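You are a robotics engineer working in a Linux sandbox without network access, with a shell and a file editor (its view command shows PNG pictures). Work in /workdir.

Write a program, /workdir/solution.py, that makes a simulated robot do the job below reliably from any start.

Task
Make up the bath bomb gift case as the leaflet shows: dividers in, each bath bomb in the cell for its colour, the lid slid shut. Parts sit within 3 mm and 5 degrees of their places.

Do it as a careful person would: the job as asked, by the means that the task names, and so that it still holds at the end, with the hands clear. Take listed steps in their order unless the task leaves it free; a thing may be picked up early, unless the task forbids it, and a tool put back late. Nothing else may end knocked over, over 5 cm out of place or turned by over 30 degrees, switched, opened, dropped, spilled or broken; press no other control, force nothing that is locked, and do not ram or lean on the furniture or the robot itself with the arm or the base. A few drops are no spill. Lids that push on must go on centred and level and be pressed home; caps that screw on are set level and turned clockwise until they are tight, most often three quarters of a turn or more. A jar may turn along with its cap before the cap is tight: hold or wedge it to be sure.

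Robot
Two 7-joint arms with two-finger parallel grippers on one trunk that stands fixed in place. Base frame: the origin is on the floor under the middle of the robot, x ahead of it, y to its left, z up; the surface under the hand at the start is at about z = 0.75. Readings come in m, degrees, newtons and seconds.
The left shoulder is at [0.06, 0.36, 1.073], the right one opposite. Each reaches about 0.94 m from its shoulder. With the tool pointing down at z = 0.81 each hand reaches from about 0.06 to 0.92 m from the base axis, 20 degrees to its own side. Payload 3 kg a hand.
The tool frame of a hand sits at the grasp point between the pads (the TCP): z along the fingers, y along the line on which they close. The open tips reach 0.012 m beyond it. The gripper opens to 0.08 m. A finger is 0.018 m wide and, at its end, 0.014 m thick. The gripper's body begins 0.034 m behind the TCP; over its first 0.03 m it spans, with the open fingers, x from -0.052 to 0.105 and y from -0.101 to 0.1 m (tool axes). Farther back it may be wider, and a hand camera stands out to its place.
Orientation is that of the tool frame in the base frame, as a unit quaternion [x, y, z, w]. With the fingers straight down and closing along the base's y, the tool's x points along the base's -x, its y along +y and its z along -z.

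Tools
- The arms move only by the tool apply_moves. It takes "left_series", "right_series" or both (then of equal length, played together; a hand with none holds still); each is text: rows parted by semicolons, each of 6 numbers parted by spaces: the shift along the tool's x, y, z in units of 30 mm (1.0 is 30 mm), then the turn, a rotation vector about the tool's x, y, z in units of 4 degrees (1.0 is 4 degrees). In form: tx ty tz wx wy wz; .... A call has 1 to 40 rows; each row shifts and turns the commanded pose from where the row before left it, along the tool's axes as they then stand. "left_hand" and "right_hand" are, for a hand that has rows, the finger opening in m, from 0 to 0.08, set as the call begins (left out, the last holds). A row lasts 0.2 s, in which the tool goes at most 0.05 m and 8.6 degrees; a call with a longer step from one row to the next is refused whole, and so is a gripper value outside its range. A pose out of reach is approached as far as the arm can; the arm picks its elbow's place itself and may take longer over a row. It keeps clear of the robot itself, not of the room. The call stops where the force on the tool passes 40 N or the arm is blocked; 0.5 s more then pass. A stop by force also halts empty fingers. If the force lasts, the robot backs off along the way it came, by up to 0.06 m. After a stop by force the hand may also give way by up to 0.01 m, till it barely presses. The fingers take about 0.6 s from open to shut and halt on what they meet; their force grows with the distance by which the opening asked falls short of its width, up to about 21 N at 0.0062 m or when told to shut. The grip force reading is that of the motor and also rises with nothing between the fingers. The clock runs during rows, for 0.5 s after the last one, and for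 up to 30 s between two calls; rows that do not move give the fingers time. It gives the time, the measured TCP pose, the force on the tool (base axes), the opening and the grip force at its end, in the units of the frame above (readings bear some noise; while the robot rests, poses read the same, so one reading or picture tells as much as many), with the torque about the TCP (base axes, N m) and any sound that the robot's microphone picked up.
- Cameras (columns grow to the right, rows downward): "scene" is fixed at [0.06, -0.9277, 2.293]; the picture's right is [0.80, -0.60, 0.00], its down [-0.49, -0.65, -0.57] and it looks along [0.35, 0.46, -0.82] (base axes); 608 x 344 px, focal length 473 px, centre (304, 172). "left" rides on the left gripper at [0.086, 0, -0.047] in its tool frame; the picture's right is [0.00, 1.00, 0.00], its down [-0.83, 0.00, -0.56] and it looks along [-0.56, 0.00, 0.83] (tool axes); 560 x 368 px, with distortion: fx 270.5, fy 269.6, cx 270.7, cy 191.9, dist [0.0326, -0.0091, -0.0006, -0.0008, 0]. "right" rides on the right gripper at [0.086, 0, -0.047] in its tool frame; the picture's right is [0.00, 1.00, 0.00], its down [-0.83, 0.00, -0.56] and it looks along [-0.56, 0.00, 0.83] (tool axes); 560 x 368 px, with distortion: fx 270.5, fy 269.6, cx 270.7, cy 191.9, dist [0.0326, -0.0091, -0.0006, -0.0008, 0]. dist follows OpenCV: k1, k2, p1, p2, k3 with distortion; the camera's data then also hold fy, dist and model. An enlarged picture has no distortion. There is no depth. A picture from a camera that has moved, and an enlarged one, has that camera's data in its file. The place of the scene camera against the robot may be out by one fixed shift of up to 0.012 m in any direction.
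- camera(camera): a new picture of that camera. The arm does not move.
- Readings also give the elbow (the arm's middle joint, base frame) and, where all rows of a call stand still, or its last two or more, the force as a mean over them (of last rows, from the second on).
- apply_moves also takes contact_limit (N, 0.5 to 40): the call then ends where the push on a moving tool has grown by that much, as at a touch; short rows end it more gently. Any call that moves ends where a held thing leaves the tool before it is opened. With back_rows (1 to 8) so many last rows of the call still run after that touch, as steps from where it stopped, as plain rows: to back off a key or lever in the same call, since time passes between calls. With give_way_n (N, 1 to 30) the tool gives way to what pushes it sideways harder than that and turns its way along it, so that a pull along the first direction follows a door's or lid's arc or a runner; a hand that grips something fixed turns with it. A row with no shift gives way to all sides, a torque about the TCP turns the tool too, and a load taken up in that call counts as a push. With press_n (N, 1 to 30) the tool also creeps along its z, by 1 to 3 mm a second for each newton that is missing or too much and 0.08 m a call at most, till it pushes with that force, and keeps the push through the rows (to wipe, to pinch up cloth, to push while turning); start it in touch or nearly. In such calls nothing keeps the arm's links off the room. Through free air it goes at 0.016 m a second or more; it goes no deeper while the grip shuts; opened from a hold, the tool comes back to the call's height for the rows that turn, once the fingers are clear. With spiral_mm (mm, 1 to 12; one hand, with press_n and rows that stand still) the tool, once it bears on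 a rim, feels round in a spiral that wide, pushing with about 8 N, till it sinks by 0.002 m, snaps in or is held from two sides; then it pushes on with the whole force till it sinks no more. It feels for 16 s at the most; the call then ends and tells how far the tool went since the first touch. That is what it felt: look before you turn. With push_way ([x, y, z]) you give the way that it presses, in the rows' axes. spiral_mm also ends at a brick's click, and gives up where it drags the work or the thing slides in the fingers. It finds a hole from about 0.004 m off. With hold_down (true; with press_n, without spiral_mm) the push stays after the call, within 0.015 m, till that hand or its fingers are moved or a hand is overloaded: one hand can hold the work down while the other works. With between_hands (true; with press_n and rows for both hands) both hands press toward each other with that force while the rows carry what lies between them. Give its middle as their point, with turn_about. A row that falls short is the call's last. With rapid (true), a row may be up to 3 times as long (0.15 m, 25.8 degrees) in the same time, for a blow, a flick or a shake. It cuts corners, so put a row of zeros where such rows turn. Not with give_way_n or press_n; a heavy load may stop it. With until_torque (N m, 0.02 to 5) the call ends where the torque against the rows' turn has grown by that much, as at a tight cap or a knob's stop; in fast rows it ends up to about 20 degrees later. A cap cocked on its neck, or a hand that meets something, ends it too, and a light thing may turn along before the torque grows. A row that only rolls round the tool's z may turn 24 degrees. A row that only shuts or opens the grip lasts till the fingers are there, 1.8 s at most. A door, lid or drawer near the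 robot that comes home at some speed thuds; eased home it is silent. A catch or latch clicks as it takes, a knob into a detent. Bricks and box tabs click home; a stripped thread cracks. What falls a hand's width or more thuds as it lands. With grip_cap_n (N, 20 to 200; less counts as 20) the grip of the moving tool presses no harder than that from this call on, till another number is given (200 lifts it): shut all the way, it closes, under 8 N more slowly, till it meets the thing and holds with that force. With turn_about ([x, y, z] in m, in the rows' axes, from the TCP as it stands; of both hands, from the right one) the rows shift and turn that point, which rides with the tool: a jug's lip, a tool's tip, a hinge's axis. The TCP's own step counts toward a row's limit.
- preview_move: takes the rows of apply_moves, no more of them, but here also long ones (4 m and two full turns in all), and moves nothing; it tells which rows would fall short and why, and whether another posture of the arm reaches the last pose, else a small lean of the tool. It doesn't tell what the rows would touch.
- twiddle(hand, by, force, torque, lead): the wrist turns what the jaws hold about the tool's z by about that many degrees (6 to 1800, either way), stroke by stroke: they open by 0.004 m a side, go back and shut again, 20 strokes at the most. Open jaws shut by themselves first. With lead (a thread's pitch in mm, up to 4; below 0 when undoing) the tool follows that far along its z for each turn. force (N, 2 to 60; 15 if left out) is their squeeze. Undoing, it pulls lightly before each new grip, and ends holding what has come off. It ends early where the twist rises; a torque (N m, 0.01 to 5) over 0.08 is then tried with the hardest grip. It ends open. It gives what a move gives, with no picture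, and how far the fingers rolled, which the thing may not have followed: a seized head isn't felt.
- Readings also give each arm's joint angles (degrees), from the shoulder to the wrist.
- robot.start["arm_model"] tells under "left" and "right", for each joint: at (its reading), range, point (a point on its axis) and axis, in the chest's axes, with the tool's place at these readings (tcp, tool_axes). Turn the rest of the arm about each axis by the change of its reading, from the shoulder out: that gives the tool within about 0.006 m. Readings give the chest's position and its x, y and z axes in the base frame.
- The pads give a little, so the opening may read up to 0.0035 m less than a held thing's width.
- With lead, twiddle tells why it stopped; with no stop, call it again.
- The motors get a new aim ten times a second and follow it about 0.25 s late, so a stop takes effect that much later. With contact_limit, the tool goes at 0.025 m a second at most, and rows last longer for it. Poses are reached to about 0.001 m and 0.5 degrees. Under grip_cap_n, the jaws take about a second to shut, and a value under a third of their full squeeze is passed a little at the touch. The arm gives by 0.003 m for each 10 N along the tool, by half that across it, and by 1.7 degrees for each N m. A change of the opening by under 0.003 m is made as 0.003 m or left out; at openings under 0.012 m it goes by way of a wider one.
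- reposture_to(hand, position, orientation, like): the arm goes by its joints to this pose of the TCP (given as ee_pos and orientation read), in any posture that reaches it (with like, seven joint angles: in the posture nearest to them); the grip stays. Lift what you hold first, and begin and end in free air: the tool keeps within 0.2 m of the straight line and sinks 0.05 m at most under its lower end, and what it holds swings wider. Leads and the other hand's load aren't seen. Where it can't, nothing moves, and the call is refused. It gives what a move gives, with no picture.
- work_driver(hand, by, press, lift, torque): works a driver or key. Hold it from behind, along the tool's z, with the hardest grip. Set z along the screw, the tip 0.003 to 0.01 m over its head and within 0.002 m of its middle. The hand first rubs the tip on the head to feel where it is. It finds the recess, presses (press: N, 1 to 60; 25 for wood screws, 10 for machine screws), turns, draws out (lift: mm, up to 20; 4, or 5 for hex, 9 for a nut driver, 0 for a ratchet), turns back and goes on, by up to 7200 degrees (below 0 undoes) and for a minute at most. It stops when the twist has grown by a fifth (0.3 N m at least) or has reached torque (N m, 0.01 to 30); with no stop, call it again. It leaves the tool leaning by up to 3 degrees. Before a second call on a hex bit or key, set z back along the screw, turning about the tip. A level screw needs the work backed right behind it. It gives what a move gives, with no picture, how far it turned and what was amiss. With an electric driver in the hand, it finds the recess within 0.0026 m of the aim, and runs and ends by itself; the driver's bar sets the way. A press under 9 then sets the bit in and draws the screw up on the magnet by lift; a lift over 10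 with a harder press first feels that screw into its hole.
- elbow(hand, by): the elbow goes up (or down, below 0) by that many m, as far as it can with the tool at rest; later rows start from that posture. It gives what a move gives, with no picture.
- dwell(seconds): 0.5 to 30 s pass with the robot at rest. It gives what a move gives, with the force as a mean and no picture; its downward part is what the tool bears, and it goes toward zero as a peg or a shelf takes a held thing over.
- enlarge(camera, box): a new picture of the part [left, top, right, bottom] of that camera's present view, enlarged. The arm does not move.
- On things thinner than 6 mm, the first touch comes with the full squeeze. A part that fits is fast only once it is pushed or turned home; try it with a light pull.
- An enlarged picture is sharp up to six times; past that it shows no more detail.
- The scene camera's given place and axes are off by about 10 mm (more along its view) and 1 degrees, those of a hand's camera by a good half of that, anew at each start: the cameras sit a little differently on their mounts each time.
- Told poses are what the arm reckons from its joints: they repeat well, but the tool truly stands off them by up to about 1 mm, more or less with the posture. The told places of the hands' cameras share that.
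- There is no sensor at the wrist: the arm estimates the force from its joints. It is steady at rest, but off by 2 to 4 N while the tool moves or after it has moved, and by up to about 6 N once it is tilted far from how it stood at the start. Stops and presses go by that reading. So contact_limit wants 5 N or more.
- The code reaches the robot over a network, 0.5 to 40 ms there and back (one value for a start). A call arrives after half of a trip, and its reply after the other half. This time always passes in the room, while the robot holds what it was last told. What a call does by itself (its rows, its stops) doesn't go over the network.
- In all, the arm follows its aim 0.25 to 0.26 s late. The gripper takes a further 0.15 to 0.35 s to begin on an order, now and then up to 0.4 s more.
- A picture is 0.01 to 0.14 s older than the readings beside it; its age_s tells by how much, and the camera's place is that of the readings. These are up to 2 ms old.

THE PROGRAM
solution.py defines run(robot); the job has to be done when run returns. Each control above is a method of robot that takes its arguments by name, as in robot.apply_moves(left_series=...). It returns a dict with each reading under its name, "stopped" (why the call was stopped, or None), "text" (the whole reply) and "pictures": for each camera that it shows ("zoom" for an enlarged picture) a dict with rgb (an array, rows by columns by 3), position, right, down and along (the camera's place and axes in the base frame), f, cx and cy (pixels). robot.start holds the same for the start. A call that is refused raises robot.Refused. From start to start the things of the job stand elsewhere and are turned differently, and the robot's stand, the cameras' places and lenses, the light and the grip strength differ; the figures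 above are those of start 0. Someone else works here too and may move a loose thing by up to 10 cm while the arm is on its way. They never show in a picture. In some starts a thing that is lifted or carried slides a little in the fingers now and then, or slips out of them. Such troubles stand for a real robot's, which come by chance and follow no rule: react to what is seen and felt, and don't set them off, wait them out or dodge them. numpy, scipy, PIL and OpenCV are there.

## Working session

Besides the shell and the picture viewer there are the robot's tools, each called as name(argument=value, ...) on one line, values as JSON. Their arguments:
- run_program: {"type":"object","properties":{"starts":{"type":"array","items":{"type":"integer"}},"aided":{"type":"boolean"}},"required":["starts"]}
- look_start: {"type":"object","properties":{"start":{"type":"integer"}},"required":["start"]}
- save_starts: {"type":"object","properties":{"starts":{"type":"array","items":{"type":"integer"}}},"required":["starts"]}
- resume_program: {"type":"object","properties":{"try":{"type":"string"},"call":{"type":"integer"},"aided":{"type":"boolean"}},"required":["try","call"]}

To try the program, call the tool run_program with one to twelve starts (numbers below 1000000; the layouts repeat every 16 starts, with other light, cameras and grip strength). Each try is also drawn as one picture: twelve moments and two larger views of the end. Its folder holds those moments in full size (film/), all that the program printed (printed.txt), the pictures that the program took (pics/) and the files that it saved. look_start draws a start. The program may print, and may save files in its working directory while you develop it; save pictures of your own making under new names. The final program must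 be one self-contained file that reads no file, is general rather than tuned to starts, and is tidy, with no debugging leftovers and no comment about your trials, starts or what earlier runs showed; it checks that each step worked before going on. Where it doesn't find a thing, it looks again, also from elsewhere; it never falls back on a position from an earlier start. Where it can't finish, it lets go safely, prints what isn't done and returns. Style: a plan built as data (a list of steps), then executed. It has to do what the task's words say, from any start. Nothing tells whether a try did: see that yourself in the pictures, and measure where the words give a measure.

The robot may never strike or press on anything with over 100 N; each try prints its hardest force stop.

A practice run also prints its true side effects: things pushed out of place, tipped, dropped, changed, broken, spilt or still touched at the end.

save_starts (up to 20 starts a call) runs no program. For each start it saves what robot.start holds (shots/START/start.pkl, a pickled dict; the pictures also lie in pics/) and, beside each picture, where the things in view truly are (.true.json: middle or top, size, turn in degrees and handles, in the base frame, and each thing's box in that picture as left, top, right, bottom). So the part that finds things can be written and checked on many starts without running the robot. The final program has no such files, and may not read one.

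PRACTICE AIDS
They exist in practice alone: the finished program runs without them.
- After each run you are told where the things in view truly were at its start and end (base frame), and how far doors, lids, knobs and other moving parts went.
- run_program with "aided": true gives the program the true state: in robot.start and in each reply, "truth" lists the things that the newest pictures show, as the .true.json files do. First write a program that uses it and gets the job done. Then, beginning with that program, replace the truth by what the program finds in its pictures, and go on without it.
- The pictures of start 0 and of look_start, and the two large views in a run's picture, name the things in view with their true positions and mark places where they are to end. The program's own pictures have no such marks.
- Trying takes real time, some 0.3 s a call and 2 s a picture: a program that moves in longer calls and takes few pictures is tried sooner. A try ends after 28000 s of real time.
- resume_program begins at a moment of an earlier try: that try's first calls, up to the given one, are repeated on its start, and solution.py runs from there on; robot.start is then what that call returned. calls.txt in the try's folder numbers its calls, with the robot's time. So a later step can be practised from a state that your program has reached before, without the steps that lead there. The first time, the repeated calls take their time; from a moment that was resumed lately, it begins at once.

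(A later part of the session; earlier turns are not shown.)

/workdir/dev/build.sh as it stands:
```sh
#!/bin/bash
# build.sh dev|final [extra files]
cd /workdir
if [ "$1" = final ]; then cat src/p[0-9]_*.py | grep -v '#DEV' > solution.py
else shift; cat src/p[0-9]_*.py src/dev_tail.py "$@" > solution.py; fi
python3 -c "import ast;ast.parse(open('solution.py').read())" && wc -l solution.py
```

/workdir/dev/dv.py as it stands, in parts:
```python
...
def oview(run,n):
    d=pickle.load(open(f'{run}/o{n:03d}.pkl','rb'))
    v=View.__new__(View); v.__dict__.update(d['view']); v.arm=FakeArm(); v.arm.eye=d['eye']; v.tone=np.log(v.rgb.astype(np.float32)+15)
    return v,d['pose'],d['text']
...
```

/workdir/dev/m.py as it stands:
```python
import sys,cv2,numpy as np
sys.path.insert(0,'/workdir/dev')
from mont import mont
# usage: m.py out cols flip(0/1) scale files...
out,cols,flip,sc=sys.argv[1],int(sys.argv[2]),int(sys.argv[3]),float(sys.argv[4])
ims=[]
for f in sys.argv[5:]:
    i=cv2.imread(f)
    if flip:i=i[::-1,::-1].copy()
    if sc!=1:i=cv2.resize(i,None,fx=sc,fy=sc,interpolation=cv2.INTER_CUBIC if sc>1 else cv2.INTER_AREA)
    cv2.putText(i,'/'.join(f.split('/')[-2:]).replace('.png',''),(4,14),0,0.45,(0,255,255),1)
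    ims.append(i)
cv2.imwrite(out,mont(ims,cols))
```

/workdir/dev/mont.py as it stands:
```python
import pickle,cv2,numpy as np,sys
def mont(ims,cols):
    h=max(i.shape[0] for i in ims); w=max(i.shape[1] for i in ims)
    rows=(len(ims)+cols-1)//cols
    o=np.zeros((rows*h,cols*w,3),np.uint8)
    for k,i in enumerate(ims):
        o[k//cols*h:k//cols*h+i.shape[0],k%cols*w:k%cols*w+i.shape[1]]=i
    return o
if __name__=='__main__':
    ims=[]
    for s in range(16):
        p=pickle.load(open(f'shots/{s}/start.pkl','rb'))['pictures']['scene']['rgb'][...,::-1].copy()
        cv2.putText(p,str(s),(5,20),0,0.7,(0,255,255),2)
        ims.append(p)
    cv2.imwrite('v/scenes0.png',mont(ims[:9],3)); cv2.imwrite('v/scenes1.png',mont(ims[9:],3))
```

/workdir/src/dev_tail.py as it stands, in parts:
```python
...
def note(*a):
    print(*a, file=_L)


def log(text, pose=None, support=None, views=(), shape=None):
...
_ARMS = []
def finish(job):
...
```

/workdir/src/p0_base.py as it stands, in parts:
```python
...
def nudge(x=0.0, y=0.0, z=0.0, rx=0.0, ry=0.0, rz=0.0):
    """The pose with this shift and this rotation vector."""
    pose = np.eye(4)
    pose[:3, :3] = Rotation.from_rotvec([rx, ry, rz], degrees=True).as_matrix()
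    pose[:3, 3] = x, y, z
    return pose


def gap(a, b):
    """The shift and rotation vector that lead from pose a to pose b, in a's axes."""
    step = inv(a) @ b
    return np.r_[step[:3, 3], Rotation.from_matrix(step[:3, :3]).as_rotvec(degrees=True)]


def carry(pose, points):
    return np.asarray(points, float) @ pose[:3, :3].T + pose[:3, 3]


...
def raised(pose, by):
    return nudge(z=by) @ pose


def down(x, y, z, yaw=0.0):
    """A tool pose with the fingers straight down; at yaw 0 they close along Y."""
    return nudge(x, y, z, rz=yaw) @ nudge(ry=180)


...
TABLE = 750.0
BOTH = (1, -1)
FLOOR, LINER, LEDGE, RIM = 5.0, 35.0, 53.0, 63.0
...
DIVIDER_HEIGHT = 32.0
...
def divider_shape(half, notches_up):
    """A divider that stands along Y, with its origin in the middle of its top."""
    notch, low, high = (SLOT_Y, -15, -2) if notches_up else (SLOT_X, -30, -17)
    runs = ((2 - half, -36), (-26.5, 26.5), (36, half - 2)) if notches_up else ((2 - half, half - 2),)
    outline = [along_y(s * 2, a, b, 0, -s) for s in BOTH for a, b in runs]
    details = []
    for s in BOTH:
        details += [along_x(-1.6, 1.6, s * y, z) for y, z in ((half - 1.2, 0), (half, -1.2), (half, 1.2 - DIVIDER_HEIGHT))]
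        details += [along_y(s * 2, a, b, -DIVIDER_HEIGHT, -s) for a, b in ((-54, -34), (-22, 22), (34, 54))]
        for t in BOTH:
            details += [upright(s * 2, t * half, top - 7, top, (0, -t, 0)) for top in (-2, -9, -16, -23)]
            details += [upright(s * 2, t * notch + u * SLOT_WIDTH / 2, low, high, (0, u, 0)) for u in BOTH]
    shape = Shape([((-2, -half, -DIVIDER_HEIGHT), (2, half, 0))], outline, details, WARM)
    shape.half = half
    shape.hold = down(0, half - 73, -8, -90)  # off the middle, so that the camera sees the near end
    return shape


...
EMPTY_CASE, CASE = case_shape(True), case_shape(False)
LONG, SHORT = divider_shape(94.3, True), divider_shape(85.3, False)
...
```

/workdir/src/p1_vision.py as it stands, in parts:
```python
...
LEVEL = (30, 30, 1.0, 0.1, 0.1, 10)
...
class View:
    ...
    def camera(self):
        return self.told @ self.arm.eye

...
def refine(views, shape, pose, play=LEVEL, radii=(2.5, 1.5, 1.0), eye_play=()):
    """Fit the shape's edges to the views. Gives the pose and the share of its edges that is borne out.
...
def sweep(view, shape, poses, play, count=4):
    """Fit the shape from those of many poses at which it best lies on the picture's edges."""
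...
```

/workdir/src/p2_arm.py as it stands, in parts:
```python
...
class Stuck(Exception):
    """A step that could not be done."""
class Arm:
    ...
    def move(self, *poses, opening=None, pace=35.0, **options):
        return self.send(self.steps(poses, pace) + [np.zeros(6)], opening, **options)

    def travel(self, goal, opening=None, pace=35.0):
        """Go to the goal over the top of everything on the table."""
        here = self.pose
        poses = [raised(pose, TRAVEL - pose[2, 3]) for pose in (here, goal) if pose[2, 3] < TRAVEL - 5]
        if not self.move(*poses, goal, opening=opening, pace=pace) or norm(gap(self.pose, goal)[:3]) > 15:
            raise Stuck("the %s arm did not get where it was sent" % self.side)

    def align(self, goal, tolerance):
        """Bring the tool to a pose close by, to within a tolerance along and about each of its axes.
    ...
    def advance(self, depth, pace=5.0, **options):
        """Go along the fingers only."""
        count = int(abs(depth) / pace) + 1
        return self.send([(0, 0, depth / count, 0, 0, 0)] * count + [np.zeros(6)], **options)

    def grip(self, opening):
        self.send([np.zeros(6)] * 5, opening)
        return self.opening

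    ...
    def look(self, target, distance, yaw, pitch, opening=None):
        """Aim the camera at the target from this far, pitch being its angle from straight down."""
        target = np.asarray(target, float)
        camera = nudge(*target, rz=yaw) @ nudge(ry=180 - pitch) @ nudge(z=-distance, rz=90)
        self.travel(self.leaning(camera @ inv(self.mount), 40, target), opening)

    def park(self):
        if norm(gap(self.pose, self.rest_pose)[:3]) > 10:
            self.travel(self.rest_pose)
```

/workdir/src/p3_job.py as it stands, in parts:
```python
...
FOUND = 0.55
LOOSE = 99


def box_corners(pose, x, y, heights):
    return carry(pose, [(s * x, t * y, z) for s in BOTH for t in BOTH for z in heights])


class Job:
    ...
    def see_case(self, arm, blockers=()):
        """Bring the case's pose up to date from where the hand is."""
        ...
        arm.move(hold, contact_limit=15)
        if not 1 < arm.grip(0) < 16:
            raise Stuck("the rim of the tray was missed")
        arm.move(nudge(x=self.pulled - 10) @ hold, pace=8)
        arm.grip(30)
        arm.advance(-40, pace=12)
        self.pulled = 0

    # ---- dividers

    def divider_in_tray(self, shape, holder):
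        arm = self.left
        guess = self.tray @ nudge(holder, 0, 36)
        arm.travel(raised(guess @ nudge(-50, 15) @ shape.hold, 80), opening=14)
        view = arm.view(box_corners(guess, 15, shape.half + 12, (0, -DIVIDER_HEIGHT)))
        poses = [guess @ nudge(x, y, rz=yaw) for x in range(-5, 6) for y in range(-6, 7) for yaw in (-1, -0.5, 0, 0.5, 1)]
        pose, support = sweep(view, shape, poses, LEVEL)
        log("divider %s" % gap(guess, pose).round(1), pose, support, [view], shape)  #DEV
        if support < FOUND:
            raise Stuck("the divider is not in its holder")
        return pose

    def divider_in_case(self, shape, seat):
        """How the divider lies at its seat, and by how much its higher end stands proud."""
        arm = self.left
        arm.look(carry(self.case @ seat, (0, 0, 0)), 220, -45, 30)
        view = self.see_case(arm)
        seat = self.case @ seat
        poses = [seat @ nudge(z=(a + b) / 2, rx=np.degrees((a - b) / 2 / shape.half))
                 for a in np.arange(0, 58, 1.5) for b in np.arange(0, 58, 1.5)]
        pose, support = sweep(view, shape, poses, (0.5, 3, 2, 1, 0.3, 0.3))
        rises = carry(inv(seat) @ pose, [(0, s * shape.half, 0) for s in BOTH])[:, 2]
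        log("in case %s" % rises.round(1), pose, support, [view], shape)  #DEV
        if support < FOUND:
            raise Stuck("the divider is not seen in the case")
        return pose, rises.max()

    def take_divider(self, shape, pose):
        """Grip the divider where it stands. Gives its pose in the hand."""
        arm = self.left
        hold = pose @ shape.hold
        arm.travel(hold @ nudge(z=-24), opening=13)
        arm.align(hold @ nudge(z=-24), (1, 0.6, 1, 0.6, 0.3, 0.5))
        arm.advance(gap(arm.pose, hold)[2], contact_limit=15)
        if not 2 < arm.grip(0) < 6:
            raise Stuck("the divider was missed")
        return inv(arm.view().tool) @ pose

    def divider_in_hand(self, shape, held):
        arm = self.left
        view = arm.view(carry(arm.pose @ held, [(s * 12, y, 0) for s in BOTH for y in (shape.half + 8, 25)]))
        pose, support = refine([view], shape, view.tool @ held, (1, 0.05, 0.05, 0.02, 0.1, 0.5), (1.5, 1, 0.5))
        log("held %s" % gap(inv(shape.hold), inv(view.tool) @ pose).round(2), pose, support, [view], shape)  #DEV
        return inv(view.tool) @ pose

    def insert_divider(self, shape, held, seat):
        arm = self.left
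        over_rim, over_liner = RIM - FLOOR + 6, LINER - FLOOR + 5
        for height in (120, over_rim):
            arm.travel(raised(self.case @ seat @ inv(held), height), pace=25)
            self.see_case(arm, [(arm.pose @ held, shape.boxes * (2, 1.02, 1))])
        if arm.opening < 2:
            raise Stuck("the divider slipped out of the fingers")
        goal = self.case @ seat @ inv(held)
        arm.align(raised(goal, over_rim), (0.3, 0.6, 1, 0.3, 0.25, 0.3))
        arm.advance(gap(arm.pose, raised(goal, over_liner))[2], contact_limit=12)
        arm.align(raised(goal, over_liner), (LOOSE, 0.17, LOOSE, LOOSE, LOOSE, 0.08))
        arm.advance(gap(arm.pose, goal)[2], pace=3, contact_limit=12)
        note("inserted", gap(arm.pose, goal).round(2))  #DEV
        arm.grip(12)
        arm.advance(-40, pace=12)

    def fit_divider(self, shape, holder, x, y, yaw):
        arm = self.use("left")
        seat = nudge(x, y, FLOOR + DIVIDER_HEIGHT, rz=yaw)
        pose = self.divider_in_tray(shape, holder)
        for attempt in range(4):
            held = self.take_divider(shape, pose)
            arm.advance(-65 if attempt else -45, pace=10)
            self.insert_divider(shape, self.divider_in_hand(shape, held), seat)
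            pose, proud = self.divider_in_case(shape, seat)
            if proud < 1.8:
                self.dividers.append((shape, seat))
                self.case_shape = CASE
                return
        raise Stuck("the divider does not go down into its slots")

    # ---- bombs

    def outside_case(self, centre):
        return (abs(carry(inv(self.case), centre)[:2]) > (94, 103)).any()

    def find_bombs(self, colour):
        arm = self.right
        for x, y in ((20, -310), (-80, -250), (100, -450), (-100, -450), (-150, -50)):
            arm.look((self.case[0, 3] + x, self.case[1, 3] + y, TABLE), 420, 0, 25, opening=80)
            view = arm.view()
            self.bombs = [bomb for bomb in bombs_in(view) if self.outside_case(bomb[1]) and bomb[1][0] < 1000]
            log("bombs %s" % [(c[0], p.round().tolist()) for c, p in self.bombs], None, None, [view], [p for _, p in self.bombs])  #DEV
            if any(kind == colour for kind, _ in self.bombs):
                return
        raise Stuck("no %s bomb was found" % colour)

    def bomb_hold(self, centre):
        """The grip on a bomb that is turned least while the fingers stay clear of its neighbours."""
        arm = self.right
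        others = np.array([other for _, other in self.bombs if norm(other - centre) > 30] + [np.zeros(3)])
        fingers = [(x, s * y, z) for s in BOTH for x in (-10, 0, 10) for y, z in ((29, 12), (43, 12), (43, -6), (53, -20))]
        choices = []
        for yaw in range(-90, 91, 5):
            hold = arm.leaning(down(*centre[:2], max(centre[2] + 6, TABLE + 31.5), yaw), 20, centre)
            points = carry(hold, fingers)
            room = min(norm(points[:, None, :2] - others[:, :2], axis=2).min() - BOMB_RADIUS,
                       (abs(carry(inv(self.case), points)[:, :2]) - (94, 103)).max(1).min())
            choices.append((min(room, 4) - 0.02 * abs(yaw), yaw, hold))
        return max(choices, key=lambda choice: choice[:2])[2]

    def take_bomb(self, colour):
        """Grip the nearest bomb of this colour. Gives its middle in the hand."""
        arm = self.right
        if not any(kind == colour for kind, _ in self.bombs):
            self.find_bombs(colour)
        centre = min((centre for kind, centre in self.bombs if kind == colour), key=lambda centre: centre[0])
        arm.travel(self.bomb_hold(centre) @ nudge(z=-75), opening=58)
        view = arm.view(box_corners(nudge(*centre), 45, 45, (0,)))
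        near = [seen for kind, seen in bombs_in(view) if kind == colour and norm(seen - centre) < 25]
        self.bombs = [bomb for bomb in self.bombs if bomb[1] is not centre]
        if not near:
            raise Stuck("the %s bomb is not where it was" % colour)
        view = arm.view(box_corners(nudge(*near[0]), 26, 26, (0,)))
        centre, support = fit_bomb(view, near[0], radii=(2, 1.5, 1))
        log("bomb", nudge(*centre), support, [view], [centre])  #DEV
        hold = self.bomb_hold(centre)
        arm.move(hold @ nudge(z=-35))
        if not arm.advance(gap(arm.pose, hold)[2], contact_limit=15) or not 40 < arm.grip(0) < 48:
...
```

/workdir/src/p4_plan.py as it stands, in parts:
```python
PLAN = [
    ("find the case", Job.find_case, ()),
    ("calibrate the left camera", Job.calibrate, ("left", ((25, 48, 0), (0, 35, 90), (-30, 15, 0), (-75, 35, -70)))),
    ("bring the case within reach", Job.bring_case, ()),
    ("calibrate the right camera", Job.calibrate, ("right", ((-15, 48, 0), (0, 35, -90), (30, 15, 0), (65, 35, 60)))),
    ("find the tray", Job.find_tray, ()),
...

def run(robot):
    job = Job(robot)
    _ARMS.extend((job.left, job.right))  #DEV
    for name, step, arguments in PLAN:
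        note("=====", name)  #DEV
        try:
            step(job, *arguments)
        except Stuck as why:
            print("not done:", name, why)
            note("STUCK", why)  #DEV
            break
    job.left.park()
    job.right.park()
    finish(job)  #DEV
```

```bash
cd /workdir && cat > dev/t10.py <<'E'
from dv import *
from multiprocessing import Pool
def job(a):
    run,n=a
    v,pose,text=oview(run,n)
    shape=LONG if 'long' in text else SHORT
    truth=v.tool@v.held
    # the hypothesis: nominal hold, with the lateral part as grasped
    g=gap(inv(shape.hold),v.held)
    guess=v.tool@inv(shape.hold)@nudge(g[0],rz=g[5])
    about=nudge(0,shape.half-73,-8)
    t=time.time()
    p0,s0=refine([v],shape,guess,(1,0.5,0.5,0.3,0.1,0.5),(1.5,1,0.5))
    poses=[guess@about@nudge(0,y,-z,rx=r)@inv(about) for z in range(0,21,2) for r in np.arange(-21,21.1,1.0) for y in (-3,0,3)]
    poses.insert(len(poses)//2,guess)
    p1,s1=sweep(v,shape,poses,(1,3,3,2,0.1,0.5))
    f=lambda p:gap(guess@about,p@about)[[1,2,3]].round(1)
    end=lambda p:carry(inv(guess)@p,(0,shape.half,0))[1:]-(shape.half,0)
    return "%s %3d %-18s true %-18s nom %-16s %.2f  sweep %-18s %.2f  ht %s %.1fs"%(run[-2:],n,text[5:],f(truth),f(p0),s0,f(p1),s1,None if v.held_truth is None else v.held_truth[0][2].round(),time.time()-t)
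items=[]
for run in sorted(glob.glob('/workdir/runs/016_*')):
    for l in open(run+'/log.txt'):
        if l.startswith('shot') and 'start' not in l: items.append((run,int(l.split('#')[1])))
with Pool(8) as p:
    for r in p.map(job,items): print(r)
E
nproc; cd dev && OMP_NUM_THREADS=1 python3 t10.py | sed 's/  */ /g'
```

```text
2
16 12 tray long 0 true [-0.2 0.1 0.1] nom [0. 0. 0.] 0.84 sweep [ 0. -0.8 1.1] 0.83 ht 8.0 1.1s
16 13 case long 0 true [-0.2 0.1 0.1] nom [0. 0. 0.] 0.58 sweep [ 0.9 1. -3.5] 0.59 ht 8.0 0.6s
16 16 tray long 1 true [ 1.7 -2. 0.8] nom [0. 0. 0.] 0.76 sweep [ 2.5 -0.1 0.6] 0.85 ht 11.0 1.6s
16 17 case long 1 true [ 1.7 -2. 0.8] nom [0. 0. 0.] 0.55 sweep [ 1.2 -2.9 2.7] 0.58 ht 10.0 1.7s
16 20 tray long 0 true [0.4 0.6 0.3] nom [0. 0. 0.] 0.84 sweep [0.7 0.7 2.5] 0.85 ht 7.0 0.6s
16 21 case long 0 true [0.4 0.6 0.3] nom [ 0. -0. -0.] 0.64 sweep [0.6 0.8 2.4] 0.64 ht 8.0 0.7s
16 24 tray long 1 true [-2.2 -3.1 -1.5] nom [-0. -0. -0.] 0.85 sweep [-2.5 -5.4 1.9] 0.87 ht 11.0 1.8s
16 25 case long 1 true [-2.2 -3.1 -1.5] nom [ 0. -0. -0.] 0.64 sweep [-2.7 -5.3 5.2] 0.64 ht 11.0 1.6s
16 28 tray short 0 true [1. 0.4 0.1] nom [0. 0. 0.] 0.83 sweep [ 0.3 -3.4 6.1] 0.86 ht 9.0 1.5s
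16 29 case short 0 true [1. 0.4 0.1] nom [0. 0. 0.] 0.58 sweep [ 0.1 -5. 10.5] 0.65 ht 8.0 1.7s
16 32 tray short 1 true [-1.2 -1.9 0.2] nom [-0. 0. -0.] 0.84 sweep [-0.7 -0.5 0.3] 0.90 ht 10.0 1.6s
16 33 case short 1 true [-1.2 -1.9 0.2] nom [-0. 0. 0.] 0.60 sweep [-0.7 -0.4 0.3] 0.59 ht 10.0 1.6s
17 12 tray long 0 true [ 0.3 -0.4 0.1] nom [ 0.1 -0. -0. ] 0.89 sweep [ 0.7 -0.8 -2.9] 0.85 ht 8.0 1.9s
17 13 case long 0 true [ 0.3 -0.4 0.1] nom [ 0. -0. -0.] 0.58 sweep [ 0.4 -3.2 -2.2] 0.54 ht 8.0 1.9s
17 16 tray long 1 true [-1.6 -8.5 -1.4] nom [ 0. -0. -0.] 0.70 sweep [-0.6 -6.3 -2.9] 0.84 ht 15.0 1.8s
17 17 case long 1 true [-1.6 -8.5 -1.4] nom [-0. -0. -0.] 0.45 sweep [ 0.1 -4.4 -4.1] 0.51 ht 16.0 2.0s
17 20 tray long 0 true [ 0.1 -0.1 -0.2] nom [ 0. -0. -0.] 0.88 sweep [ 0.4 0.3 -0.8] 0.91 ht 7.0 1.9s
17 21 case long 0 true [ 0.1 -0.1 -0.2] nom [ 0. -0. 0.] 0.55 sweep [ 0.4 0.3 -0.7] 0.62 ht 8.0 1.9s
17 24 tray long 1 true [ 1. 0. -1.7] nom [ 0. -0. -0.] 0.85 sweep [ 0.3 -0.7 1.2] 0.80 ht 7.0 1.2s
17 25 case long 1 true [ 1. 0. -1.7] nom [ 0. -0. -0.] 0.59 sweep [ 0.5 -0.4 0.5] 0.61 ht 8.0 0.6s
17 28 tray short 0 true [ 0.7 -0.8 0.1] nom [ 0. -0. -0.] 0.75 sweep [ 0.5 -1.4 -0.4] 0.82 ht 8.0 0.7s
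17 29 case short 0 true [ 0.7 -0.8 0.1] nom [-0. -0. -0.] 0.59 sweep [-0.2 -3.5 2.2] 0.64 ht 9.0 2.0s
17 32 tray short 1 true [-1.6 -9.8 7.2] nom [-0. -0. -0.] 0.72 sweep [-2.8 -5.7 2.6] 0.77 ht 19.0 1.2s
17 33 case short 1 true [-1.6 -9.8 7.2] nom [ 0. -0. -0.] 0.47 sweep [-2.5 -9.5 5.1] 0.59 ht 19.0 0.7s
18 12 tray long 0 true [-0.8 0.6 0.1] nom [ 0. -0. -0.] 0.84 sweep [ 3.4 -2.5 3.7] 0.91 ht 8.0 1.3s
18 13 case long 0 true [-0.8 0.6 0.1] nom [ 0.1 -0. -0. ] 0.67 sweep [ 0.1 0.8 -3.3] 0.64 ht 8.0 0.7s
18 16 tray long 1 true [ 2.1 -2.2 4.1] nom [-0. 0. 0.] 0.84 sweep [2.9 0.3 2.5] 0.97 ht 12.0 1.7s
18 17 case long 1 true [ 2.1 -2.2 4.1] nom [-0. -0. 0.] 0.54 sweep [ 2.6 -0.1 1.2] 0.64 ht 12.0 0.7s
18 20 tray long 0 true [-0.7 0.6 -0.2] nom [-0.1 0. 0. ] 0.87 sweep [ 2.3 -1.5 5. ] 0.92 ht 7.0 1.3s
18 21 case long 0 true [-0.7 0.6 -0.2] nom [-0. 0. 0.] 0.70 sweep [ 0.2 -1.4 1.8] 0.70 ht 8.0 0.7s
18 24 tray long 1 true [ 0.4 -2.1 -0.5] nom [ 0. -0. -0.] 0.73 sweep [ 0. -4.8 -0.6] 0.94 ht 10.0 1.9s
18 25 case long 1 true [ 0.4 -2.1 -0.5] nom [ 0. -0. -0.] 0.65 sweep [ 0.1 -4.9 -0.6] 0.63 ht 11.0 2.1s
18 28 tray short 0 true [ 0.3 0.3 -0.1] nom [ 0.1 -0. -0. ] 0.87 sweep [-0.1 -3.3 0. ] 0.89 ht 8.0 2.1s
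18 29 case short 0 true [ 0.3 0.3 -0.1] nom [ 0.1 -0. -0. ] 0.65 sweep [ 0.3 -1.2 -0.8] 0.61 ht 8.0 0.7s
18 32 tray short 1 true [ 1.9 -5.6 -7.3] nom [-0. 0. 0.] 0.48 sweep [ 2.8 -18.7 -1.6] 0.81 ht 12.0 0.7s
18 33 case short 1 true [ 1.9 -5.6 -7.3] nom [0.1 0. 0. ] 0.42 sweep [ 2.8 -15.7 -7. ] 0.61 ht 11.0 1.4s
20 12 tray long 0 true [ 0.1 -0.1 0.1] nom [ 0. -0. -0.] 0.86 sweep [-0. -1. 3.2] 0.88 ht 8.0 2.1s
20 13 case long 0 true [ 0.1 -0.1 0.1] nom [ 0. 0. -0.] 0.62 sweep [ 0.3 -0.5 2.2] 0.67 ht 8.0 2.1s
20 16 tray long 1 true [ 2. -1.4 0.7] nom [-0. -0. -0.] 0.80 sweep [ 2.5 -1.7 0.6] 0.89 ht 9.0 1.4s
20 17 case long 1 true [ 2. -1.4 0.7] nom [-0. -0. -0.] 0.62 sweep [ 2.9 -0.1 -0.1] 0.67 ht 9.0 2.0s
20 20 tray long 0 true [ 0.9 -0.9 0. ] nom [ 0. 0. -0.] 0.92 sweep [-0.6 -1.3 9.5] 0.83 ht 8.0 2.0s
20 21 case long 0 true [ 0.9 -0.9 0. ] nom [ 0.1 -0. 0. ] 0.74 sweep [-0.5 -0.8 7.5] 0.69 ht 8.0 1.8s
20 24 tray long 1 true [ 1.6 -4.5 2.2] nom [ 0. -0. -0.] 0.76 sweep [ 2.7 -2.6 1.5] 0.96 ht 13.0 1.5s
20 25 case long 1 true [ 1.6 -4.5 2.2] nom [-0. -0. -0.] 0.59 sweep [ 2.7 -2.6 1.5] 0.73 ht 13.0 0.8s
21 12 tray long 0 true [ 0.7 -0.2 -0.2] nom [0. 0. 0.] 0.80 sweep [ 0.2 -1.9 2.9] 0.84 ht 8.0 0.8s
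21 13 case long 0 true [ 0.7 -0.2 -0.2] nom [0. 0. 0.] 0.55 sweep [-0.1 -3.3 3.1] 0.55 ht 8.0 1.3s
21 16 tray long 1 true [ 2.7 -2.7 -0.7] nom [ 0. -0. -0.] 0.80 sweep [ 2.8 -2.3 1. ] 0.87 ht 10.0 1.8s
21 17 case long 1 true [ 2.7 -2.7 -0.7] nom [-0. -0. -0.] 0.55 sweep [ 3.3 -1.9 -0.9] 0.61 ht 11.0 1.3s
21 20 tray long 0 true [ 0.3 0.5 -0.1] nom [0.1 0. 0. ] 0.89 sweep [ 0.4 0.4 -0. ] 0.88 ht 8.0 0.4s
21 21 case long 0 true [ 0.3 0.5 -0.1] nom [ 0.1 -0. -0. ] 0.63 sweep [-0.2 -1.4 2.8] 0.64 ht 7.0 0.3s
21 24 tray long 1 true [ 2.6 -3. -2. ] nom [ 0. -0. -0.] 0.74 sweep [ 3. -0.6 -2.9] 0.88 ht 11.0 0.3s
21 25 case long 1 true [ 2.6 -3. -2. ] nom [-0. -0. -0.] 0.59 sweep [ 0.3 -9.3 7.4] 0.66 ht 11.0 1.2s
21 28 tray short 0 true [-0.8 -0.3 0.2] nom [-0.1 0. 0. ] 0.92 sweep [ 0.3 -5.2 4.2] 0.90 ht 8.0 0.7s
21 29 case short 0 true [-0.8 -0.3 0.2] nom [-0.1 0. 0. ] 0.66 sweep [-0.6 -2.4 1.1] 0.65 ht 9.0 0.6s
21 32 tray short 1 true [-2.7 -2.8 0.4] nom [ 0. -0. -0.] 0.90 sweep [-2.5 -3.5 0.5] 0.94 ht 11.0 1.6s
21 33 case short 1 true [-2.7 -2.8 0.4] nom [ 0. -0. -0.] 0.58 sweep [-2.7 -3.8 0.4] 0.62 ht 11.0 1.6s
22 10 tray long 0 true [-0.1 0. -0.2] nom [-0. 0. -0.] 0.86 sweep [ 0.4 0.8 -2.7] 0.85 ht 8.0 1.4s
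22 11 case long 0 true [-0.1 0. -0.2] nom [-0. 0. -0.] 0.63 sweep [ 0.3 0.1 -2.3] 0.61 ht 8.0 2.1s
22 14 tray long 1 true [-1.5 -3.9 -2.6] nom [ 0. -0. -0.] 0.82 sweep [-2.3 -3.5 -1.4] 0.86 ht 11.0 0.8s
22 15 case long 1 true [-1.5 -3.9 -2.6] nom [ 0. -0. -0.] 0.54 sweep [-3.4 -7.2 3.2] 0.58 ht 11.0 1.5s
22 18 tray long 0 true [ 0.3 0.2 -0.1] nom [-0. -0. -0.] 0.93 sweep [ 0.6 -0.5 -4.1] 0.87 ht 8.0 0.8s
22 19 case long 0 true [ 0.3 0.2 -0.1] nom [ 0. -0. -0.] 0.67 sweep [-3.3 0.2 -4.2] 0.51 ht 8.0 1.3s
22 22 tray long 1 true [ 2.5 -0. -1.5] nom [-0. 0. -0.] 0.78 sweep [ 0.3 -9.9 19.9] 0.81 ht 8.0 1.1s
22 23 case long 1 true [ 2.5 -0. -1.5] nom [ 0. 0. -0.] 0.55 sweep [ 0.1 -3.6 7.1] 0.60 ht 8.0 1.4s
22 26 tray short 0 true [-0.2 -0. -0.2] nom [-0. 0. 0.] 0.91 sweep [ 0.1 0.7 -2.7] 0.88 ht 8.0 1.4s
22 27 case short 0 true [-0.2 -0. -0.2] nom [-0.1 0. 0. ] 0.66 sweep [-0.1 -0.2 -2.4] 0.64 ht 7.0 1.5s
22 30 tray short 1 true [-3.3 -8.6 -7.7] nom [-0. -0. -0.] 0.57 sweep [-2.9 -4.3 -8.8] 0.94 ht 14.0 1.5s
26 12 tray long 0 true [-0.2 -0.8 -0.3] nom [-0. -0. -0.] 0.80 sweep [-2.3 -9.1 4. ] 0.78 ht 8.0 1.6s
26 13 case long 0 true [-0.2 -0.8 -0.3] nom [ 0. -0. -0.] 0.62 sweep [-2.3 -9.6 3.9] 0.57 ht 8.0 1.5s
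26 16 tray long 1 true [ 1.2 -3.3 2.7] nom [ 0. -0. -0.] 0.56 sweep [ 0.1 -7.9 3. ] 0.75 ht 11.0 1.5s
26 17 case long 1 true [ 1.2 -3.3 2.7] nom [ 0. -0. -0.] 0.40 sweep [ 0.1 -9.7 3.9] 0.53 ht 12.0 1.5s
26 20 tray long 0 true [-0.3 0.3 -0.1] nom [-0.1 -0. -0. ] 0.81 sweep [-2. -5.4 3.1] 0.78 ht 7.0 1.5s
26 21 case long 0 true [-0.3 0.3 -0.1] nom [-0.1 0. 0. ] 0.68 sweep [-2.9 -3.6 0.4] 0.60 ht 7.0 1.2s
26 24 tray long 1 true [-0.9 -0.1 1.5] nom [-0. -0. -0.] 0.75 sweep [-2.6 -6.6 8.4] 0.80 ht 8.0 1.1s
26 25 case long 1 true [-0.9 -0.1 1.5] nom [-0. 0. 0.] 0.65 sweep [-2.5 -5.1 4.4] 0.63 ht 9.0 1.1s
26 28 tray short 0 true [-0. 0. -0.2] nom [-0. -0. -0.] 0.80 sweep [-2. -7.7 5. ] 0.75 ht 7.0 1.6s
26 29 case short 0 true [-0. 0. -0.2] nom [ 0. -0. -0.] 0.64 sweep [ -3.1 -13.7 8.9] 0.47 ht 7.0 1.4s
26 32 tray short 1 true [ 3.7 -7. 7.4] nom [0. 0. 0.] 0.49 sweep [ 3.3 -8.1 9.4] 0.76 ht 16.0 1.4s
26 33 case short 1 true [ 3.7 -7. 7.4] nom [-0. -0. -0.] 0.48 sweep [ 3.4 -7.6 6.8] 0.60 ht 16.0 1.0s
27 10 tray long 0 true [0.5 0.4 0.1] nom [ 0. -0. -0.] 0.64 sweep [ -0.2 -17. 9.1] 0.85 ht 25.0 1.5s
27 11 case long 0 true [0.5 0.4 0.1] nom [ 0. -0. -0.] 0.47 sweep [ -0. -16.1 8.8] 0.51 ht 25.0 1.5s
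27 14 tray long 1 true [ 3. -2.7 -2.5] nom [-0. 0. 0.] 0.75 sweep [ 0.6 -12.7 0.7] 0.86 ht 10.0 1.5s
27 15 case long 1 true [ 3. -2.7 -2.5] nom [-0. -0. -0.] 0.55 sweep [ 0.5 -5.4 -8.8] 0.50 ht 10.0 1.1s
27 18 tray long 0 true [-0.4 0.5 -0. ] nom [-0.1 0. 0. ] 0.90 sweep [-0.8 -6.5 17. ] 0.86 ht 8.0 1.1s
27 19 case long 0 true [-0.4 0.5 -0. ] nom [0. 0. 0.] 0.62 sweep [3.1 0.2 2.9] 0.63 ht 7.0 1.4s
27 22 tray long 1 true [-2.4 -1.3 -0.5] nom [-0. -0. -0.] 0.81 sweep [-3.2 -3.4 7.2] 0.80 ht 8.0 1.1s
27 23 case long 1 true [-2.4 -1.3 -0.5] nom [0. 0. 0.] 0.66 sweep [-2.1 0.2 0.4] 0.65 ht 8.0 0.9s
27 26 tray short 0 true [ 0. -0.3 0.2] nom [-0. -0. -0.] 0.88 sweep [-0.1 -0.1 -0.2] 0.89 ht 8.0 1.3s
27 27 case short 0 true [ 0. -0.3 0.2] nom [-0. -0. -0.] 0.68 sweep [-0.2 -0.3 -0.2] 0.65 ht 8.0 0.5s
27 30 tray short 1 true [-0.9 -4.4 -2.8] nom [-0. -0. -0.] 0.87 sweep [ 0. -0.3 -4. ] 0.92 ht 12.0 0.3s
27 31 case short 1 true [-0.9 -4.4 -2.8] nom [ 0. -0. -0.] 0.57 sweep [-0.5 -2.5 -3.5] 0.66 ht 12.0 1.3s
```

```bash
cd /workdir && python3 - <<'E'
import re
p='src/p3_job.py'; s=open(p).read()
a=s.index("    # ---- dividers"); b=s.index("    # ---- bombs")
new='''    # ---- dividers

    def watch(self):
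        """Set the right hand's camera where it sees the left hand's load over the case from the side."""
        self.right.look(carry(self.case, (0, 30, RIM + 20)), 380, 45, 62, opening=80)

    def divider_in_tray(self, shape, holder):
        arm = self.left
        guess = self.tray @ nudge(holder, 0, 36)
        arm.travel(raised(guess @ nudge(-50, 15) @ shape.hold, 84), opening=11)
        view = arm.view(box_corners(guess, 15, shape.half + 12, (0, -DIVIDER_HEIGHT)))
        poses = [guess @ nudge(x, y, rz=yaw) for x in range(-6, 7) for y in range(-6, 7) for yaw in (-1, -0.5, 0, 0.5, 1)]
        pose, support = sweep(view, shape, poses, LEVEL)
        log("divider %s" % gap(guess, pose).round(1), pose, support, [view], shape)  #DEV
        if support < FOUND:
            raise Stuck("the divider is not in its holder")
        self.tray = pose @ nudge(-holder, gap(pose, guess)[1], -36)
        self.tray[2, 3] = TABLE
        return pose

    def divider_in_case(self, shape, seat):
        """By how much each end of the divider stands proud of its seat."""
        arm = self.left
        arm.look(carry(self.case @ seat, (0, 0, 0)), 220, -45, 30, opening=0)
        view = self.see_case(arm)
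        seat = self.case @ seat
        poses = [seat @ nudge(z=(a + b) / 2, rx=np.degrees((a - b) / 2 / shape.half))
                 for a in np.arange(0, 30, 1.5) for b in np.arange(0, 30, 1.5)]
        pose, support = sweep(view, shape, poses, (0.5, 3, 2, 1, 0.3, 0.3))
        rises = carry(inv(seat) @ pose, [(0, s * shape.half, 0) for s in BOTH])[:, 2]
        log("in case %s" % rises.round(1), pose, support, [view], shape)  #DEV
        if support < FOUND:
            raise Stuck("the divider is not seen in the case")
        return rises

    def take_divider(self, shape, pose):
        """Grip the divider where it stands. Gives its pose in the hand."""
        arm = self.left
        hold = pose @ shape.hold
        arm.travel(raised(hold, 28), opening=11)
        arm.align(raised(hold, 28), (1, 0.6, 1, 0.6, 0.3, 0.5))
        arm.advance(gap(arm.pose, hold)[2], contact_limit=15)
        if not 2 < arm.grip(0) < 6:
            raise Stuck("the divider was missed")
        return inv(arm.view().tool) @ pose

    def divider_in_hand(self, shape, held):
        """The divider's pose in the hand, put right sideways by the hand's own camera."""
        arm = self.left
        view = arm.view(carry(arm.pose @ held, [(s * 12, y, 0) for s in BOTH for y in (shape.half + 8, 25)]))
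        pose, support = refine([view], shape, view.tool @ held, (1, 0.05, 0.05, 0.02, 0.1, 0.5), (1.5, 1, 0.5))
        log("held %s" % gap(inv(shape.hold), inv(view.tool) @ pose).round(2), pose, support, [view], shape)  #DEV
        return inv(view.tool) @ pose

    def divider_slid(self, shape, held):
        """Whether the right camera shows the divider elsewhere in the left hand than where it was taken."""
        if self.left.opening < 2:
            raise Stuck("the divider slipped out of the fingers")
        tool = self.left.pose
        view = self.right.view(box_corners(tool @ held, 10, shape.half + 15, (10, -75)))
        view.blockers += [(tool, HAND)]
        poses = [tool @ nudge(0, 0, z, ry=pitch) @ held for z in range(-2, 24, 2) for pitch in range(-22, 23)]
        pose, support = sweep(view, shape, poses, (1, 3, 3, 2, 0.2, 0.2))
        ends = np.array([(0, s * shape.half, -DIVIDER_HEIGHT) for s in BOTH])
        moved = carry(inv(tool @ held) @ pose, ends) - ends
        log("side %s" % moved.round(1).tolist(), pose, support, [view], shape)  #DEV
        return abs(moved[:, 2]).max() > 3.5 or abs(moved[:, 1]).max() > 2.5

    def insert_divider(self, shape, held, seat):
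        """Lower the divider into its slots. False, with it still in the hand, if it slid or met something."""
        arm = self.left
        over_rim, over_liner = RIM - FLOOR + 6, LINER - FLOOR + 5
        for height in (CARRY - 25, over_rim):
            arm.travel(raised(self.case @ seat @ inv(held), height), pace=25)
            self.see_case(arm, [(arm.pose @ held, shape.boxes * (2, 1.02, 1))])
            if self.divider_slid(shape, held):
                return False
        goal = self.case @ seat @ inv(held)
        arm.align(raised(goal, over_rim), (0.3, 0.6, 1, 0.3, 0.25, 0.3))
        if self.divider_slid(shape, held) or not arm.advance(over_rim - over_liner, contact_limit=12):
            return False
        arm.align(raised(goal, over_liner), (LOOSE, 0.17, LOOSE, LOOSE, LOOSE, 0.08))
        return arm.advance(arm.pose[2, 3] - DEEPEST, pace=3, contact_limit=12)

    def put_back(self, hold):
        """Stand the divider in its holder again, where it comes level."""
        arm = self.left
        arm.move(raised(arm.pose, TABLE + CARRY - arm.pose[2, 3]), pace=10)
        arm.move(raised(hold, CARRY - 24), raised(hold, 60), pace=25)
        arm.align(raised(hold, 60), (1, 0.25, LOOSE, 0.3, 0.5, 0.12))
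        arm.advance(60, contact_limit=12)
        arm.grip(11)
        arm.advance(-40, pace=12)

    def fit_divider(self, shape, holder, x, y, yaw):
        arm = self.left
        seat = nudge(x, y, FLOOR + DIVIDER_HEIGHT, rz=yaw)
        self.watch()
        place = self.divider_in_tray(shape, holder)
        held = self.take_divider(shape, place)
        arm.advance(24 - CARRY, pace=12)
        held = self.divider_in_hand(shape, held)
        if not self.insert_divider(shape, held, seat):
            self.put_back(place @ inv(held))
            raise Stuck("the divider slid in the fingers or met something")
        arm.grip(11)
        arm.advance(-40, pace=12)
        for _ in range(4):
            rises = self.divider_in_case(shape, seat)
            if rises.max() < 1.8:
                self.dividers.append((shape, seat))
                self.case_shape = CASE
                return
            top = self.case @ seat @ down(0, np.clip(4 * (rises[0] - rises[1]), -15, 15), 12, -90)
            arm.travel(raised(top, rises.max() + 5))
            arm.advance(rises.max() + 7, pace=3, contact_limit=12)
        raise Stuck("the divider does not go down into its slots")

'''
s=s[:a]+new+s[b:]
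s=s.replace("LOOSE = 99\n","LOOSE = 99\nCARRY = 140\nDEEPEST = TABLE + RIM - 31  # any lower, the body of the gripper would meet the rim\nHAND = np.array([((-11, -25, -40), (11, 25, 13)), ((-35, -102, -150), (35, 102, -32)), ((35, -35, -150), (108, 35, -32))])\n")
open(p,'w').write(s)
p='src/p0_base.py'; s=open(p).read()
s=s.replace("down(0, half - 73, -8, -90)","down(0, half - 73, -12, -90)")
open(p,'w').write(s)
p='src/p4_plan.py'; s=open(p).read()
a=s.index("def run(robot)")
s=s[:a]+'''def run(robot):
    job = Job(robot)
    _ARMS.extend((job.left, job.right))  #DEV
    for name, step, arguments in PLAN:
        for attempt in range(3):
            note("=====", name)  #DEV
            try:
                step(job, *arguments)
                break
            except Stuck as why:
                print("not done:", name, why)
                note("STUCK", why)  #DEV
        else:
            break
    job.left.park()
    job.right.park()
    finish(job)  #DEV
'''
open(p,'w').write(s)
E
dev/build.sh dev
cat > dev/lg.sh <<'E'
#!/bin/bash
# lg.sh run-glob [from-pattern]
for r in /workdir/runs/$1; do echo "## $r"; sed -n "/${2:-=====}/,\$p" $r/log.txt | grep -v -e '^      align' | grep -v -P '^   mv(?!.*STOP)' | sed 's/  */ /g' | cut -c1-${W:-170}; done
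E
chmod +x dev/lg.sh
```

```text
1058 solution.py
```

run_program(starts=[20], aided=true)

```text
start 20: the program ran to its end; ended at 248 s after 194 calls; force stops 0; side effects: none; picture: runs/017_start20/film.png
truly, at the start (base frame, m): wooden gift case middle [0.727, 0.113, 0.781], turned -105.0 degrees; long divider middle [0.776, 0.397, 0.77], turned -91.0 degrees; short divider middle [0.832, 0.396, 0.77], turned -91.0 degrees; long divider middle [0.748, 0.398, 0.77], turned -91.0 degrees; short divider middle [0.804, 0.396, 0.77], turned -91.0 degrees; pink bath bomb middle [0.591, -0.081, 0.78], turned -87.0 degrees; pink bath bomb middle [0.595, -0.147, 0.78], turned -87.0 degrees; yellow bath bomb middle [0.599, -0.212, 0.78], turned -87.0 degrees; blue bath bomb middle [0.657, -0.077, 0.78], turned -87.0 degrees; yellow bath bomb middle [0.629, -0.312, 0.772], turned 105.0 degrees; pink bath bomb middle [0.665, -0.208, 0.78], turned -87.0 degrees; blue bath bomb middle [0.723, -0.073, 0.78], turned -87.0 degrees; blue bath bomb middle [0.727, -0.139, 0.78], turned -87.0 degrees; yellow bath bomb middle [0.748, -0.31, 0.772], turned -159.0 degrees; sliding lid middle [0.632, 0.403, 0.782], turned -91.0 degrees; white kit tray middle [0.661, -0.143, 0.759], turned -87.0 degrees
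truly, at the end (base frame, m): wooden gift case middle [0.623, 0.113, 0.781], turned -90.0 degrees; long divider middle [0.595, 0.113, 0.771], turned -90.0 degrees; short divider middle [0.798, 0.396, 0.77], turned -91.0 degrees; long divider middle [0.652, 0.112, 0.771], turned -90.0 degrees; short divider middle [0.77, 0.395, 0.77], turned -91.0 degrees; pink bath bomb middle [0.591, -0.081, 0.78], turned -87.0 degrees; pink bath bomb middle [0.595, -0.147, 0.78], turned -87.0 degrees; yellow bath bomb middle [0.599, -0.212, 0.78], turned -87.0 degrees; blue bath bomb middle [0.657, -0.077, 0.78], turned -87.0 degrees; yellow bath bomb middle [0.629, -0.312, 0.772], turned 105.0 degrees; pink bath bomb middle [0.665, -0.208, 0.78], turned -87.0 degrees; blue bath bomb middle [0.723, -0.073, 0.78], turned -87.0 degrees; blue bath bomb middle [0.727, -0.139, 0.78], turned -87.0 degrees; yellow bath bomb middle [0.748, -0.31, 0.772], turned -159.0 degrees; sliding lid middle [0.598, 0.403, 0.782], turned -91.0 degrees; grey kit tray middle [0.658, 0.399, 0.761], turned -91.0 degrees
not done: right short divider the divider slid in the fingers or met something
not done: right short divider the divider slid in the fingers or met something
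not done: right short divider the divider slid in the fingers or met something
```

```bash
cd /workdir && dev/lg.sh '017_*' 'far long' | grep -v -e END -e see_case
```

```text
## /workdir/runs/017_start20
===== far long divider
divider [ 0.3 -0.6 -0.1 -0. -0. 0.1] [713.06 396.47 785.81] yaw -1.41 sup 0.85 #014
 TRUTH in hand long divider [-22.0, 0.0, 4.0] 0
held [-0.52 -0.7 -0.54 0.07 0.12 0.07] [712.39 395.89 901.39] yaw -1.31 sup 0.89 #015
side [[0.0, 0.1, 3.1], [0.1, 0.1, 0.5]] [652.1 110.21 902.59] yaw -0.74 sup 0.63 #017
side [[0.0, -0.1, 2.3], [0.1, -0.1, 0.5]] [651.04 111.87 852.91] yaw -0.25 sup 0.50 #019
side [[-0.0, -0.0, 2.1], [0.0, -0.0, 0.7]] [650.73 112.65 852.81] yaw -0.25 sup 0.50 #020
in case [-0. 0.6] [650.91 111.89 787.5 ] yaw -0.45 sup 0.76 #022
===== near long divider
divider [ 0.4 0.3 -0.1 -0. 0. 0. ] [741.46 396.65 785.82] yaw -1.40 sup 0.87 #023
held [-0.48 -0.16 0.11 -0.17 -0.24 0.08] [741.5 396.56 901.75] yaw -1.22 sup 0.92 #024
side [[0.2, -0.4, 2.0], [0.1, -0.4, 1.0]] [593.25 111.65 904.6 ] yaw -0.65 sup 0.48 #026
side [[0.2, 0.4, 2.7], [0.2, 0.4, 1.0]] [596.07 112.3 852.63] yaw -0.09 sup 0.69 #028
side [[0.4, 0.6, 2.5], [0.3, 0.6, 0.8]] [595.22 113.09 852.57] yaw -0.09 sup 0.66 #029
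in case [-0.1 -0.6] [594.65 111.72 786.81] yaw -0.38 sup 0.80 #031
===== right short divider
divider [ 0.1 0.3 0. -0. -0. -0. ] [769.51 395.92 785.92] yaw -1.40 sup 0.85 #032
 TRUTH in hand short divider [-11.0, -0.0, 4.0] 0
held [-0.31 0.83 -0.34 0.2 0.09 0.2 ] [769.1 396.92 901.15] yaw -1.34 sup 0.88 #033
side [[-0.2, -1.7, 0.3], [-0.2, -1.7, -0.2]] [624.21 79.49 901.81] yaw 89.28 sup 0.46 #035
side [[-0.1, 2.9, -1.6], [0.0, 9.4, -48.2]] [624.68 80.14 824.85] yaw 89.86 sup 0.35 #037
STUCK the divider slid in the fingers or met something
===== right short divider
divider [ 0.3 -0.1 -0.1 -0. -0. -0.1] [769.76 395.55 785.78] yaw -1.53 sup 0.89 #038
held [-0.64 0.39 -0.18 -0.22 -0.16 -0.02] [769.54 395.16 901.97] yaw -1.49 sup 0.89 #039
 TRUTH in hand short divider [-13.0, 1.0, 4.0] 0
side [[-0.1, -1.2, -0.0], [-0.1, -1.2, 0.1]] [623.61 80.63 901.67] yaw 89.40 sup 0.50 #041
side [[-0.1, 1.9, 2.3], [-0.3, 10.5, -51.4]] [626.89 80.61 824.77] yaw 90.16 sup 0.41 #043
 TRUTH in hand short divider [-11.0, 0.0, 4.0] 0
STUCK the divider slid in the fingers or met something
===== right short divider
divider [-0.1 -0.5 -0. -0. -0. 0.1] [769.66 395.2 785.9 ] yaw -1.43 sup 0.87 #044
 TRUTH in hand short divider [-13.0, -0.0, 5.0] 0
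held [-0.41 -0.22 -0.44 0.29 0.09 0.08] [769.55 395.72 901.47] yaw -1.36 sup 0.90 #045
side [[-0.0, 0.3, -0.1], [-0.0, 0.3, -0.7]] [621.66 80.23 901.34] yaw 89.27 sup 0.37 #047
side [[0.1, 2.1, 4.7], [0.1, 3.2, -14.5]] [624.07 81.08 846.13] yaw 90.20 sup 0.34 #049
STUCK the divider slid in the fingers or met something
end
```

```bash
cd /workdir && r=runs/017_start20; python3 dev/m.py v/a.png 2 0 1 $r/o017.jpg $r/o019.jpg $r/o035.jpg $r/o037.jpg
```

```text
(no output)
```

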